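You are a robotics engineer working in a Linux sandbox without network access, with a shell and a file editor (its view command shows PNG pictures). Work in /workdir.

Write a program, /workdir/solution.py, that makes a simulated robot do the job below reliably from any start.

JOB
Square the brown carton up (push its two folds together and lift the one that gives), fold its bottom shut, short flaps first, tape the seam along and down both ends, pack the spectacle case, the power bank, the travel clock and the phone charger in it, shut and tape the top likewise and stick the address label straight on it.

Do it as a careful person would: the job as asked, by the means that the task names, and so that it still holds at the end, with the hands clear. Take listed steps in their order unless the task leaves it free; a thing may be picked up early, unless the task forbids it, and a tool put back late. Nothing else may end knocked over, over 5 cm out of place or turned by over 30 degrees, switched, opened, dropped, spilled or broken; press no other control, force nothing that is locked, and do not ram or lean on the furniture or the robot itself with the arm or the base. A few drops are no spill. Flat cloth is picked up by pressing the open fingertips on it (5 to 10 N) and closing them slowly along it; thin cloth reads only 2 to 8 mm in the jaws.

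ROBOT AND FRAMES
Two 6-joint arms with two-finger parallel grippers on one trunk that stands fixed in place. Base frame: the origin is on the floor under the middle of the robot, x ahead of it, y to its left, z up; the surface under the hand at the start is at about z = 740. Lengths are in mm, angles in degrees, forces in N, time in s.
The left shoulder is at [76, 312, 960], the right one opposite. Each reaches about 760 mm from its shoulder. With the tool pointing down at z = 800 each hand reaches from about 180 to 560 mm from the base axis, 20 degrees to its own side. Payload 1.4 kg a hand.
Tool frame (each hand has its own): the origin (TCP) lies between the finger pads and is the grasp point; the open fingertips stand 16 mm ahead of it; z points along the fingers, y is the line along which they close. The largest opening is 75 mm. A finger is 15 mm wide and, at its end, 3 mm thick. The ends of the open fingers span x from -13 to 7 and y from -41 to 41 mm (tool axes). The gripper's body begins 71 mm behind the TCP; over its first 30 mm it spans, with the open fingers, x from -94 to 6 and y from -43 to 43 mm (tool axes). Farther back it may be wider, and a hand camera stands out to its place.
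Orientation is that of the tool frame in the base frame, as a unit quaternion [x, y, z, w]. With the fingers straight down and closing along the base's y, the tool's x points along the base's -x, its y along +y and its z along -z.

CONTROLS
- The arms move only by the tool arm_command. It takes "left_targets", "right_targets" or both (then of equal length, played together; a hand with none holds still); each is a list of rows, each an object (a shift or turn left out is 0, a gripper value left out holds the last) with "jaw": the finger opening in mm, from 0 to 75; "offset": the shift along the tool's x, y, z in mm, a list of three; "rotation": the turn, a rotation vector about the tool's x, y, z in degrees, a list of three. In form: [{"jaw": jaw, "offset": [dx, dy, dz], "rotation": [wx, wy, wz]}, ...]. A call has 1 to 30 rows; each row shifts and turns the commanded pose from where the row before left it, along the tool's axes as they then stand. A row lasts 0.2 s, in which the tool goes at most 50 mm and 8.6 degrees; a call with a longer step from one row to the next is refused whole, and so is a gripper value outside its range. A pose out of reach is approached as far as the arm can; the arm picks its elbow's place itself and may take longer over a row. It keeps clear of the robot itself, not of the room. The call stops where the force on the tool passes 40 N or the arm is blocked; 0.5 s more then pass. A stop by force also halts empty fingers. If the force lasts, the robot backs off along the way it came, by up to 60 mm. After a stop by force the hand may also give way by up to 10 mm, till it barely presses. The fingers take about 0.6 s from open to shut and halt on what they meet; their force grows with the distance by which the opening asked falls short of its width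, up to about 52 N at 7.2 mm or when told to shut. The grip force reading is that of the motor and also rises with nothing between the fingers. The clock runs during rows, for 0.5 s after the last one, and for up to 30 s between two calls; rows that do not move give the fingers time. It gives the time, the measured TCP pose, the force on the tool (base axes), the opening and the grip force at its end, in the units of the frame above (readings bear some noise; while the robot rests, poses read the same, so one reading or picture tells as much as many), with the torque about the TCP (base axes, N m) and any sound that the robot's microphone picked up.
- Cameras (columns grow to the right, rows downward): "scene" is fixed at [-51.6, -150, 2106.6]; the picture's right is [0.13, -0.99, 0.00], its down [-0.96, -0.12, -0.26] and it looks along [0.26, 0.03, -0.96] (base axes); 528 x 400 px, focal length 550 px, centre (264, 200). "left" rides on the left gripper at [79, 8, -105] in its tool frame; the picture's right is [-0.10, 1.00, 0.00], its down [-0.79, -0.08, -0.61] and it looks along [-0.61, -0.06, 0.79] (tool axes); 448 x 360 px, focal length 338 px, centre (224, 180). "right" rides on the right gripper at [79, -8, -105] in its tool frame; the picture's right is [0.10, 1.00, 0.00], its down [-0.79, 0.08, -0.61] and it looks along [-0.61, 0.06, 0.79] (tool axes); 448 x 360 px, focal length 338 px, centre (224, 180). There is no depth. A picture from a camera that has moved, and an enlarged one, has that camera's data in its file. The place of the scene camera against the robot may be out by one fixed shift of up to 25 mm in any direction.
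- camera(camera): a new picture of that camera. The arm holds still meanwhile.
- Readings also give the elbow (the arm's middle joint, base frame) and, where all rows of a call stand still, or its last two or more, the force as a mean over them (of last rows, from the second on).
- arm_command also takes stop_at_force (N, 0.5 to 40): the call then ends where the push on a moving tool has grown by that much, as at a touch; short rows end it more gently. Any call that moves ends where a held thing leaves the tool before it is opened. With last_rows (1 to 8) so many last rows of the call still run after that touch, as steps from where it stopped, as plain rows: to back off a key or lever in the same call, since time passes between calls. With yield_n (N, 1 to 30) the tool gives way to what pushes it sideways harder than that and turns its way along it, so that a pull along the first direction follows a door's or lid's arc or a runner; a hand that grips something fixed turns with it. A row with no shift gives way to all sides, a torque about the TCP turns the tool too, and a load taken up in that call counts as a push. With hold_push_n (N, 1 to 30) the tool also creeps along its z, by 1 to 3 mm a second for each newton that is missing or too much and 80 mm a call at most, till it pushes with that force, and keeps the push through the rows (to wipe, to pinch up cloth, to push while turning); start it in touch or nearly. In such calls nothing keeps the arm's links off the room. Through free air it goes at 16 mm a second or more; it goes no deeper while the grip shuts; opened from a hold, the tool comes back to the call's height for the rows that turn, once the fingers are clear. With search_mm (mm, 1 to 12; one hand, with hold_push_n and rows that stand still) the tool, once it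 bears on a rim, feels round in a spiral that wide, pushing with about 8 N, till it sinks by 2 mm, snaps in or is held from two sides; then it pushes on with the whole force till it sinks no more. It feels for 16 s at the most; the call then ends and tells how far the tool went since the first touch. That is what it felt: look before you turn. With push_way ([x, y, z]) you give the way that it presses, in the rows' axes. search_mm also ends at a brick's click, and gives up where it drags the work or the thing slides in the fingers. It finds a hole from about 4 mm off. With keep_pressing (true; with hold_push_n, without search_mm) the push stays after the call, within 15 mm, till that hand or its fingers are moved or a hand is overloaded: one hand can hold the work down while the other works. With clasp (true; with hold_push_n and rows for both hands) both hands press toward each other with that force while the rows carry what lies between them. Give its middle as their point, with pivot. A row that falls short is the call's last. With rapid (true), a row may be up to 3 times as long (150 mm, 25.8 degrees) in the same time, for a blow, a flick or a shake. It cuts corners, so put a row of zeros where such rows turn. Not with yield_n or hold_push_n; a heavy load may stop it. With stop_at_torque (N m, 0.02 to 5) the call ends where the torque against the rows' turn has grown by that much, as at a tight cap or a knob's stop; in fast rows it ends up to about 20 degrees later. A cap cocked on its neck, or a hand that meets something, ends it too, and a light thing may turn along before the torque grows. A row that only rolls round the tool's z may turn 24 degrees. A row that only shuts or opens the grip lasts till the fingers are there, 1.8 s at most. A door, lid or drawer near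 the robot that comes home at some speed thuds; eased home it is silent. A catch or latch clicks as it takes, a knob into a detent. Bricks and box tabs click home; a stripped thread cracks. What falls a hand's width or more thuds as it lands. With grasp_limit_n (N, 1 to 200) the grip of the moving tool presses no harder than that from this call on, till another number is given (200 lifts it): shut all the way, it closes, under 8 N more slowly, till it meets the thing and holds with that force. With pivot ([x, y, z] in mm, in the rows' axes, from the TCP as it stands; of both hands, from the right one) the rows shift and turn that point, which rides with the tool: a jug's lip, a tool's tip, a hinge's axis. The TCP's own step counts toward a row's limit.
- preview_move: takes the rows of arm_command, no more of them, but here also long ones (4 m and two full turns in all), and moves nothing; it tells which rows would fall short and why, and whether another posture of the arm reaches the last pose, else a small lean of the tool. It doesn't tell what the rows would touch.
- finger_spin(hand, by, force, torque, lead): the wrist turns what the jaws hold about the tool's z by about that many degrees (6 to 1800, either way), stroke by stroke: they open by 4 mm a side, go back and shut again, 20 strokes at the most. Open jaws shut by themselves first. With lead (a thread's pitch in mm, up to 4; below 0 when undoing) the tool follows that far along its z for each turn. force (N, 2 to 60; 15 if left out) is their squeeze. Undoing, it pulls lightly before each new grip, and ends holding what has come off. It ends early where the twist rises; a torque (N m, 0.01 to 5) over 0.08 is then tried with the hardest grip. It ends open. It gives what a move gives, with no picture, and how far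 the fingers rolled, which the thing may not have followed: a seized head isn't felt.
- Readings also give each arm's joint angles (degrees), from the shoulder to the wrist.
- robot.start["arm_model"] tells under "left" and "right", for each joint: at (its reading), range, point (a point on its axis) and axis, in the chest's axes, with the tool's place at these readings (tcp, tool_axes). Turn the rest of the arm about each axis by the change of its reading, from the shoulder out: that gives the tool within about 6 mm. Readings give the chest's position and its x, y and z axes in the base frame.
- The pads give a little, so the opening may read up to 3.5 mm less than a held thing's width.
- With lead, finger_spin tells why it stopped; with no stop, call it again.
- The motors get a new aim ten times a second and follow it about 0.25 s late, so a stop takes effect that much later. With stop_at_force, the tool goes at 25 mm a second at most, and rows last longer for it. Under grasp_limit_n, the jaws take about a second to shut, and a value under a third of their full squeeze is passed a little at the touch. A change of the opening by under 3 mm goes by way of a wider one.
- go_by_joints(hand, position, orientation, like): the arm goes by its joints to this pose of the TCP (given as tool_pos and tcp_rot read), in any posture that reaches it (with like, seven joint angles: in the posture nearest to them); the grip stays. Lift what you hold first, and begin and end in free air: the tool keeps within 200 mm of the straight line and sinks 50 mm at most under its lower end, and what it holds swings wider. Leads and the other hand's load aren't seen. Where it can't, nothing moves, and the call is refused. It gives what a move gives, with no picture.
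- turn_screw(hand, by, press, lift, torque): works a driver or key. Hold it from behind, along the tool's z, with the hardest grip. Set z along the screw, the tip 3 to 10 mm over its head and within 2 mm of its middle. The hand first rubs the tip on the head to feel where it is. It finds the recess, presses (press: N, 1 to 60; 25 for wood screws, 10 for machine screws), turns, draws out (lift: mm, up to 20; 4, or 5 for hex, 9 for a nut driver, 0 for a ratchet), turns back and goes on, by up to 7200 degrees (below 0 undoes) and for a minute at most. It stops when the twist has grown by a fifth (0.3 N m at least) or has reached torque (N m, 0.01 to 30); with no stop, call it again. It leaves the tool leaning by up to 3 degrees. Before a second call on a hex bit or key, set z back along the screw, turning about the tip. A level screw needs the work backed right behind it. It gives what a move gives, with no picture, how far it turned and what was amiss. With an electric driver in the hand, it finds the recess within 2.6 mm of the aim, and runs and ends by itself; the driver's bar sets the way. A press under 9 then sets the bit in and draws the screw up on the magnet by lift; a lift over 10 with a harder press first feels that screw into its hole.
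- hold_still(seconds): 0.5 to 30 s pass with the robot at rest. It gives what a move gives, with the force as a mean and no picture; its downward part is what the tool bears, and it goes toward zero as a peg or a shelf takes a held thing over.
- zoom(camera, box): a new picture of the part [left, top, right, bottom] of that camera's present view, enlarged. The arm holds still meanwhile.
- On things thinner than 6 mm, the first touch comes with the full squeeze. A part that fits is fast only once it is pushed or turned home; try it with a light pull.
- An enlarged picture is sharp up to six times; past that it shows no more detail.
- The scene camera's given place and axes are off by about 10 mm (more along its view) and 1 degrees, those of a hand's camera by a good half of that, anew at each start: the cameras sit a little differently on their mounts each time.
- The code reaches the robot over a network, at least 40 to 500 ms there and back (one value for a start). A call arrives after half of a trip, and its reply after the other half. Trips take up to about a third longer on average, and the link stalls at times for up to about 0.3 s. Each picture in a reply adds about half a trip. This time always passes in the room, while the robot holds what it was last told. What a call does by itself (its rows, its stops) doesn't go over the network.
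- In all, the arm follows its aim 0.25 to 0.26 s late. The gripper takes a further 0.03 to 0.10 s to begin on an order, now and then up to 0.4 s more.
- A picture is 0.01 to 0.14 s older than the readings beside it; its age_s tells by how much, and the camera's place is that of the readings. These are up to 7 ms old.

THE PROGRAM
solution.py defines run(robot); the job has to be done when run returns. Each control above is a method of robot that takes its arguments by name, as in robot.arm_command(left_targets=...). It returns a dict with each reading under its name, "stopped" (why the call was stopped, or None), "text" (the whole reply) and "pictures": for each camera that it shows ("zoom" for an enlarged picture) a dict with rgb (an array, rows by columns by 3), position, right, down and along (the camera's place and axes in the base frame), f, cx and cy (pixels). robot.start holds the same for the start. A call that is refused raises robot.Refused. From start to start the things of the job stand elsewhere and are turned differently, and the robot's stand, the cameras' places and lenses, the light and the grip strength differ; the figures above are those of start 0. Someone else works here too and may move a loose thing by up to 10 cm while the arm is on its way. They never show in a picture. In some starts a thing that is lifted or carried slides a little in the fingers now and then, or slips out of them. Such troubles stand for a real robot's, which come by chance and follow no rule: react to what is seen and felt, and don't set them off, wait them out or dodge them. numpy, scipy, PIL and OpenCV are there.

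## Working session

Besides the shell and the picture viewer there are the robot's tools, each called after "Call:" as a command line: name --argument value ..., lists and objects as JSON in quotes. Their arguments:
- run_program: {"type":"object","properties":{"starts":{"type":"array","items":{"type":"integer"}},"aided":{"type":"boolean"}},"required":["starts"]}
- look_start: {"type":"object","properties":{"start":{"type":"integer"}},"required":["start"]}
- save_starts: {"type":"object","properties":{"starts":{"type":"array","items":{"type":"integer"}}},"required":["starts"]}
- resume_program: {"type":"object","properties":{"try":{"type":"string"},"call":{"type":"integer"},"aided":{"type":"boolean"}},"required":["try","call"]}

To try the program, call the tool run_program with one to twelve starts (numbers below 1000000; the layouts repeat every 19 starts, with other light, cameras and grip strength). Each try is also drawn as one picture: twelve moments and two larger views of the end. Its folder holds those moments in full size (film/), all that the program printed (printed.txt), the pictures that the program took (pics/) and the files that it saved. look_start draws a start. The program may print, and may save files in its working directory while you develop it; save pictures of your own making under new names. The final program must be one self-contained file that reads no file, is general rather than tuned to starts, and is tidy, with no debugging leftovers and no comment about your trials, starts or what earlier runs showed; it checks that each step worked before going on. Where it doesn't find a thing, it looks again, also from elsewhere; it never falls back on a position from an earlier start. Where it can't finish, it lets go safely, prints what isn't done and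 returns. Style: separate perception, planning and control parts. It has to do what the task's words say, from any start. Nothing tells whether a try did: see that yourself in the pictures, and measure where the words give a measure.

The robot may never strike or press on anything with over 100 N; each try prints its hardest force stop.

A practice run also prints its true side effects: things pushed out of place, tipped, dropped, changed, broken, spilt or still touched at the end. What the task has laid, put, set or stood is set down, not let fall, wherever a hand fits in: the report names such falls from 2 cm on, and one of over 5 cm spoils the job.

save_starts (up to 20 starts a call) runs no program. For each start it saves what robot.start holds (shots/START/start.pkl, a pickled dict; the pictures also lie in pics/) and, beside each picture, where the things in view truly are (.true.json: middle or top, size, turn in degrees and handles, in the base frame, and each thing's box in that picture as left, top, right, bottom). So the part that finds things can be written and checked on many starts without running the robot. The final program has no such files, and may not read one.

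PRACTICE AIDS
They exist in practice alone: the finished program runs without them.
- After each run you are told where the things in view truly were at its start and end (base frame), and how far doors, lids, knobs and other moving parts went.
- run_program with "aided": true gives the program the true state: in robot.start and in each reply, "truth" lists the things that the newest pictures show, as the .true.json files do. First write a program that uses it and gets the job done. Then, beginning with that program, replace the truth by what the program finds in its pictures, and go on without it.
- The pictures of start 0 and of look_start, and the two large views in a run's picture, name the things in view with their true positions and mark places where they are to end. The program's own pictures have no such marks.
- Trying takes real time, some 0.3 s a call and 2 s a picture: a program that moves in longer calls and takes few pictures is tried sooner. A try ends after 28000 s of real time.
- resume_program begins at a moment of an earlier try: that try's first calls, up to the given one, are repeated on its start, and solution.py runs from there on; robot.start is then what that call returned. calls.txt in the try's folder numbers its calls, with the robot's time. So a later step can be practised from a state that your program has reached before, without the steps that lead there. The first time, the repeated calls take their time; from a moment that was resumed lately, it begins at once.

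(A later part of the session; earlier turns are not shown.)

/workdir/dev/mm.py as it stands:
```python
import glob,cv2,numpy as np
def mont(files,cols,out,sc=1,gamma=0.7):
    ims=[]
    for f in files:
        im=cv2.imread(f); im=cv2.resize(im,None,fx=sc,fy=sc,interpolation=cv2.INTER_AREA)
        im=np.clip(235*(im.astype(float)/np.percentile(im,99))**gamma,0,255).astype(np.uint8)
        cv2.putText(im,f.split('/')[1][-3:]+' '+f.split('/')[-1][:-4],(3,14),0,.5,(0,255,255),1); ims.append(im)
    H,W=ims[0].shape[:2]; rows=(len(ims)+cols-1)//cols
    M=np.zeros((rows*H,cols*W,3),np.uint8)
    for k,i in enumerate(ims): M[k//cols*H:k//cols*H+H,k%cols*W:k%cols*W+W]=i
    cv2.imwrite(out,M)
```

```bash
cd /workdir && for r in runs/122_*; do echo "== $r"; cat $r/printed.txt | head -12; ls $r/pics/*.png | sed 's/.*\///; s/.png//' | tail -42 | tr '\n' ' '; echo; done
```

```text
== runs/122_start209
The carton is packed, taped and labelled.
392_left 404_right 412_right 426_left 427_right 432_left 437_left 449_right 455_right 471_left 472_right 476_left 482_left 495_right 503_right 522_left 523_right 527_left 532_left 545_right 550_right 567_left 568_right 580_left 581_right 598_left 599_right 618_left 619_right 627_right 631_right 638_right 683_left 684_right 688_left 698_right 722_right 725_right 734_right 745_right 748_left 749_right 
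== runs/122_start212
Setback: stopped in row 4 (right hand): the held thing left the tool; the commanded pose is now the measured one
The carton is packed, taped and labelled.
473_left 485_right 493_right 504_left 505_right 508_left 512_right 515_right 530_left 531_right 535_left 541_left 554_right 562_right 576_left 577_right 581_right 585_left 591_left 604_right 607_right 620_left 621_right 633_left 634_right 652_left 653_right 672_left 673_right 681_right 686_right 692_right 735_left 736_right 740_left 751_right 771_right 774_right 783_right 795_right 798_left 799_right 
== runs/122_start214
Setback: the tape did not run on
The carton is packed, taped and labelled.
460_right 477_left 478_right 482_left 488_left 501_right 505_right 521_left 522_right 526_left 532_left 544_right 549_right 566_left 567_right 571_left 581_left 594_right 598_right 613_left 614_right 625_left 626_right 643_left 644_right 663_left 664_right 667_right 674_right 690_right 694_right 699_right 741_left 742_right 746_left 756_right 780_right 783_right 790_right 801_right 804_left 805_right 
== runs/122_start216
Setback: stopped in row 4 (left hand): the held thing left the tool; the commanded pose is now the measured one
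The carton is packed, taped and labelled.
391_right 408_left 409_right 418_left 421_left 426_left 440_right 444_right 460_left 461_right 465_left 469_left 481_right 490_right 505_left 506_right 509_right 514_left 519_left 531_right 540_right 553_left 554_right 567_left 568_right 585_left 586_right 606_left 607_right 615_right 619_right 623_right 663_left 664_right 668_left 676_right 699_right 702_right 708_right 720_right 723_left 724_right 
== runs/122_start217
Setback: stopped in row 1 (left hand): the arm was blocked (hand on something outside); the commanded pose is now the measured one
Setback: an arm fell short of its way
The carton is packed, taped and labelled.
475_right 489_left 490_right 494_left 500_left 513_right 519_right 537_left 538_right 541_right 545_left 551_left 564_right 570_right 584_left 585_right 598_left 599_right 617_left 618_right 636_left 637_right 646_right 650_right 653_right 700_left 701_right 704_left 705_right 713_right 717_right 722_right 764_left 765_right 769_left 779_right 801_right 805_right 811_right 822_right 825_left 826_right 
== runs/122_start218
The carton is packed, taped and labelled.
360_left 373_right 378_right 394_left 395_right 399_left 404_left 417_right 422_right 436_left 437_right 441_left 446_left 459_right 463_right 479_left 480_right 484_left 493_left 506_right 511_right 524_left 525_right 537_left 538_right 555_left 556_right 574_left 575_right 583_right 587_right 592_right 635_left 636_right 640_left 649_right 671_right 675_right 682_right 694_right 697_left 698_right 
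== runs/122_start220
The carton is packed, taped and labelled.
420_left 421_right 426_left 432_left 438_left 441_left 446_left 460_right 466_right 482_left 483_right 488_left 495_left 507_right 517_right 534_left 535_right 540_left 548_left 560_right 568_right 583_left 584_right 601_left 602_right 620_left 621_right 629_right 633_right 640_right 686_left 687_right 690_left 691_right 695_left 705_right 726_right 729_right 732_right 743_right 747_left 748_right 
== runs/122_start221
The carton is packed, taped and labelled.
364_right 371_right 390_left 391_right 395_left 402_left 414_right 418_right 432_left 433_right 438_left 441_left 453_right 457_right 472_left 473_right 481_left 484_left 489_left 501_right 509_right 524_left 525_right 536_left 537_right 554_left 555_right 573_left 574_right 582_right 586_right 593_right 632_left 633_right 637_left 645_right 669_right 672_right 680_right 691_right 694_left 695_right 
== runs/122_start223
Setback: a flap did not go down
The carton is packed, taped and labelled.
400_right 405_right 421_left 422_right 427_left 433_left 445_right 450_right 466_left 467_right 472_left 477_left 489_right 495_right 510_left 511_right 514_right 518_left 522_left 535_right 539_right 551_left 552_right 564_left 565_right 583_left 584_right 603_left 604_right 612_right 616_right 624_right 669_left 670_right 674_left 685_right 709_right 712_right 718_right 729_right 732_left 733_right 
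== runs/122_start225
The carton is packed, taped and labelled.
394_right 409_left 410_right 415_left 420_left 432_right 438_right 452_left 453_right 458_left 462_left 474_right 477_right 492_left 493_right 496_right 500_left 507_left 520_right 524_right 537_left 538_right 551_left 552_right 570_left 571_right 589_left 590_right 598_right 601_right 605_right 610_right 654_left 655_right 659_left 669_right 693_right 696_right 704_right 715_right 718_left 719_right 
== runs/122_start226
Setback: stopped in row 3 (left hand): the arm was blocked (hand on something outside); the commanded pose is now the measured one
The carton is packed, taped and labelled.
417_left 430_right 434_right 451_left 452_right 456_left 460_left 472_right 480_right 494_left 495_right 499_left 504_left 517_right 524_right 540_left 541_right 546_left 553_left 565_right 571_right 586_left 587_right 598_left 599_right 616_left 617_right 636_left 637_right 646_right 650_right 657_right 700_left 701_right 705_left 715_right 738_right 742_right 748_right 759_right 762_left 763_right 
== runs/122_start227
Setback: the tape did not run on
Setback: stopped in row 3 (left hand): the held thing left the tool; the commanded pose is now the measured one
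The carton is packed, taped and labelled.
466_left 480_right 483_right 487_right 493_right 509_left 510_right 514_left 523_left 536_right 539_right 555_left 556_right 560_right 566_right 583_left 584_right 588_left 594_left 606_right 613_right 627_left 628_right 640_left 641_right 659_left 660_right 679_left 680_right 688_right 692_right 697_right 741_left 742_right 746_left 756_right 778_right 781_right 787_right 798_right 801_left 802_right 
```

```bash
cd /workdir && python3 -c "
import sys; sys.path.insert(0,'dev')
from mm import *
d={209:567,212:620,214:613,216:553,217:584,218:524,220:583,221:524,223:551,225:537,226:586,227:627}
fs=[]
for s,n in d.items():
    fs+= [f'runs/122_start{s}/pics/{n}_left.png', f'runs/122_start{s}/pics/{n+1}_right.png']
mont(fs[:12],4,'v/c.png',0.9); mont(fs[12:],4,'v/d.png',0.9)
"
```

```text
(no output)
```

View /workdir/v/c.png

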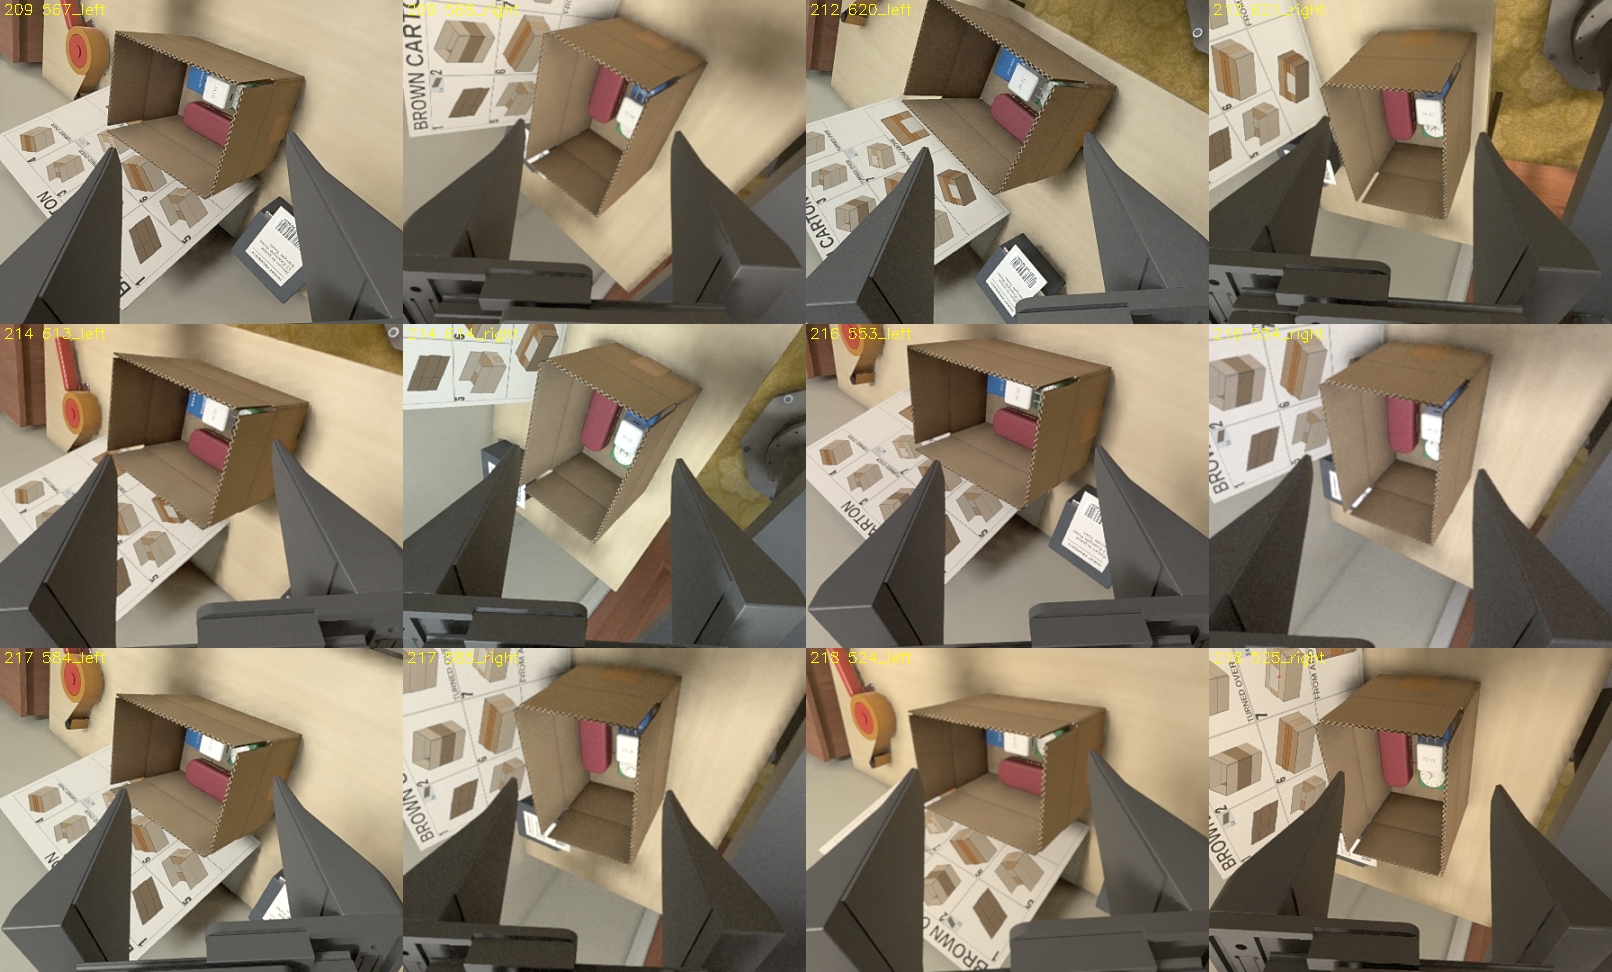

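View /workdir/v/d.png

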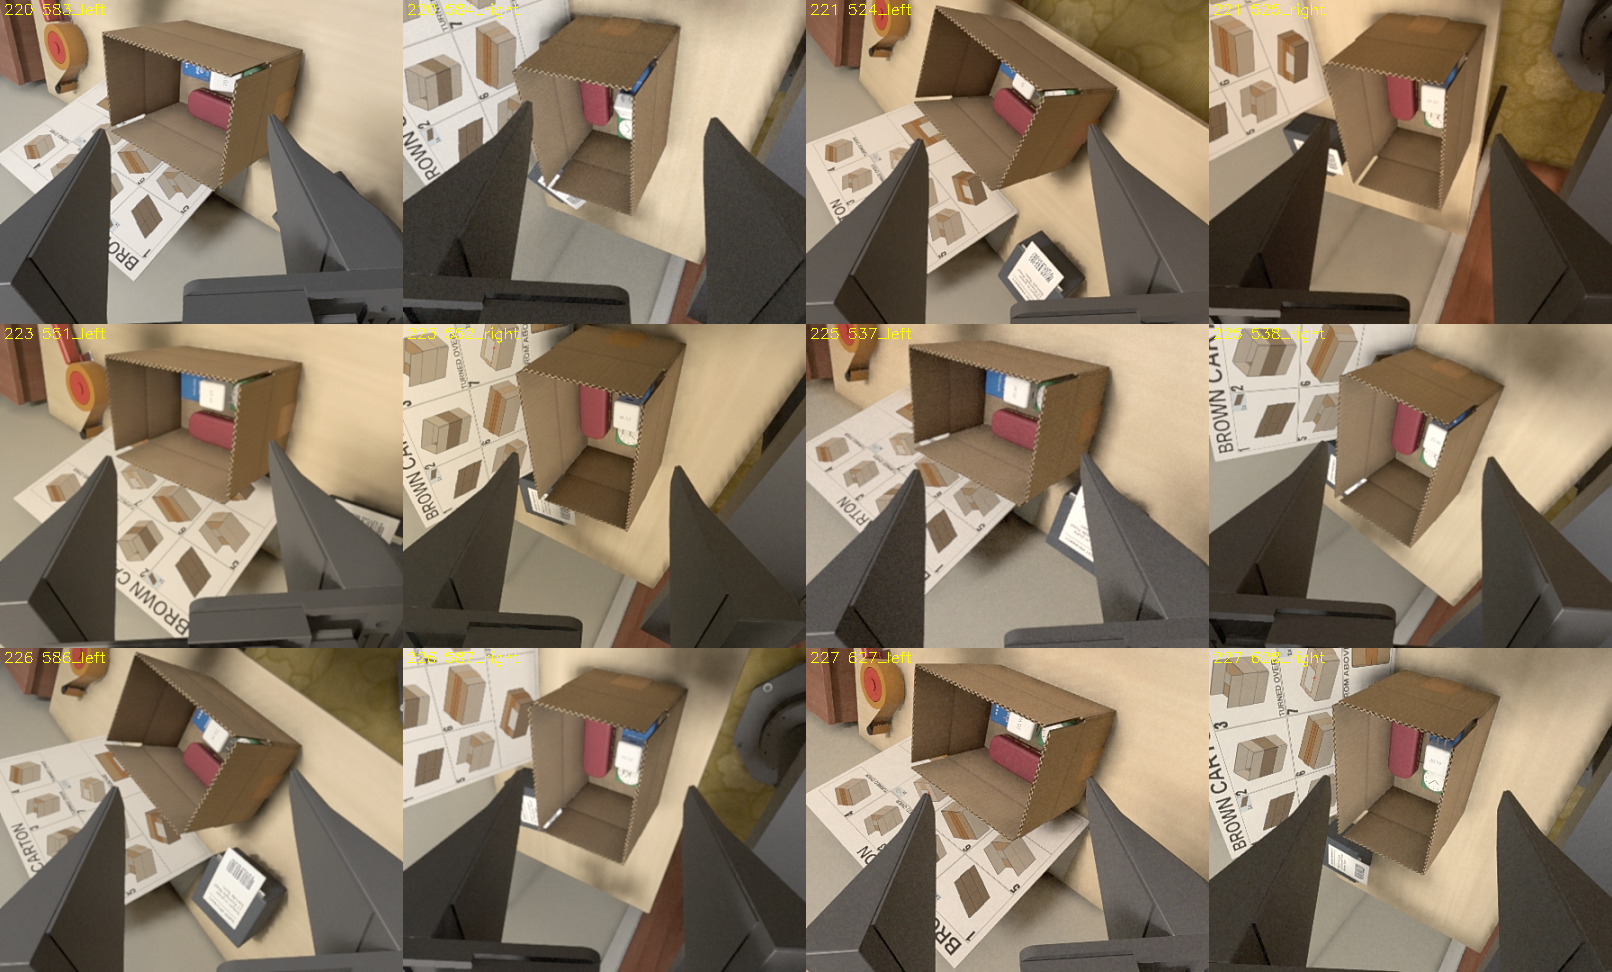

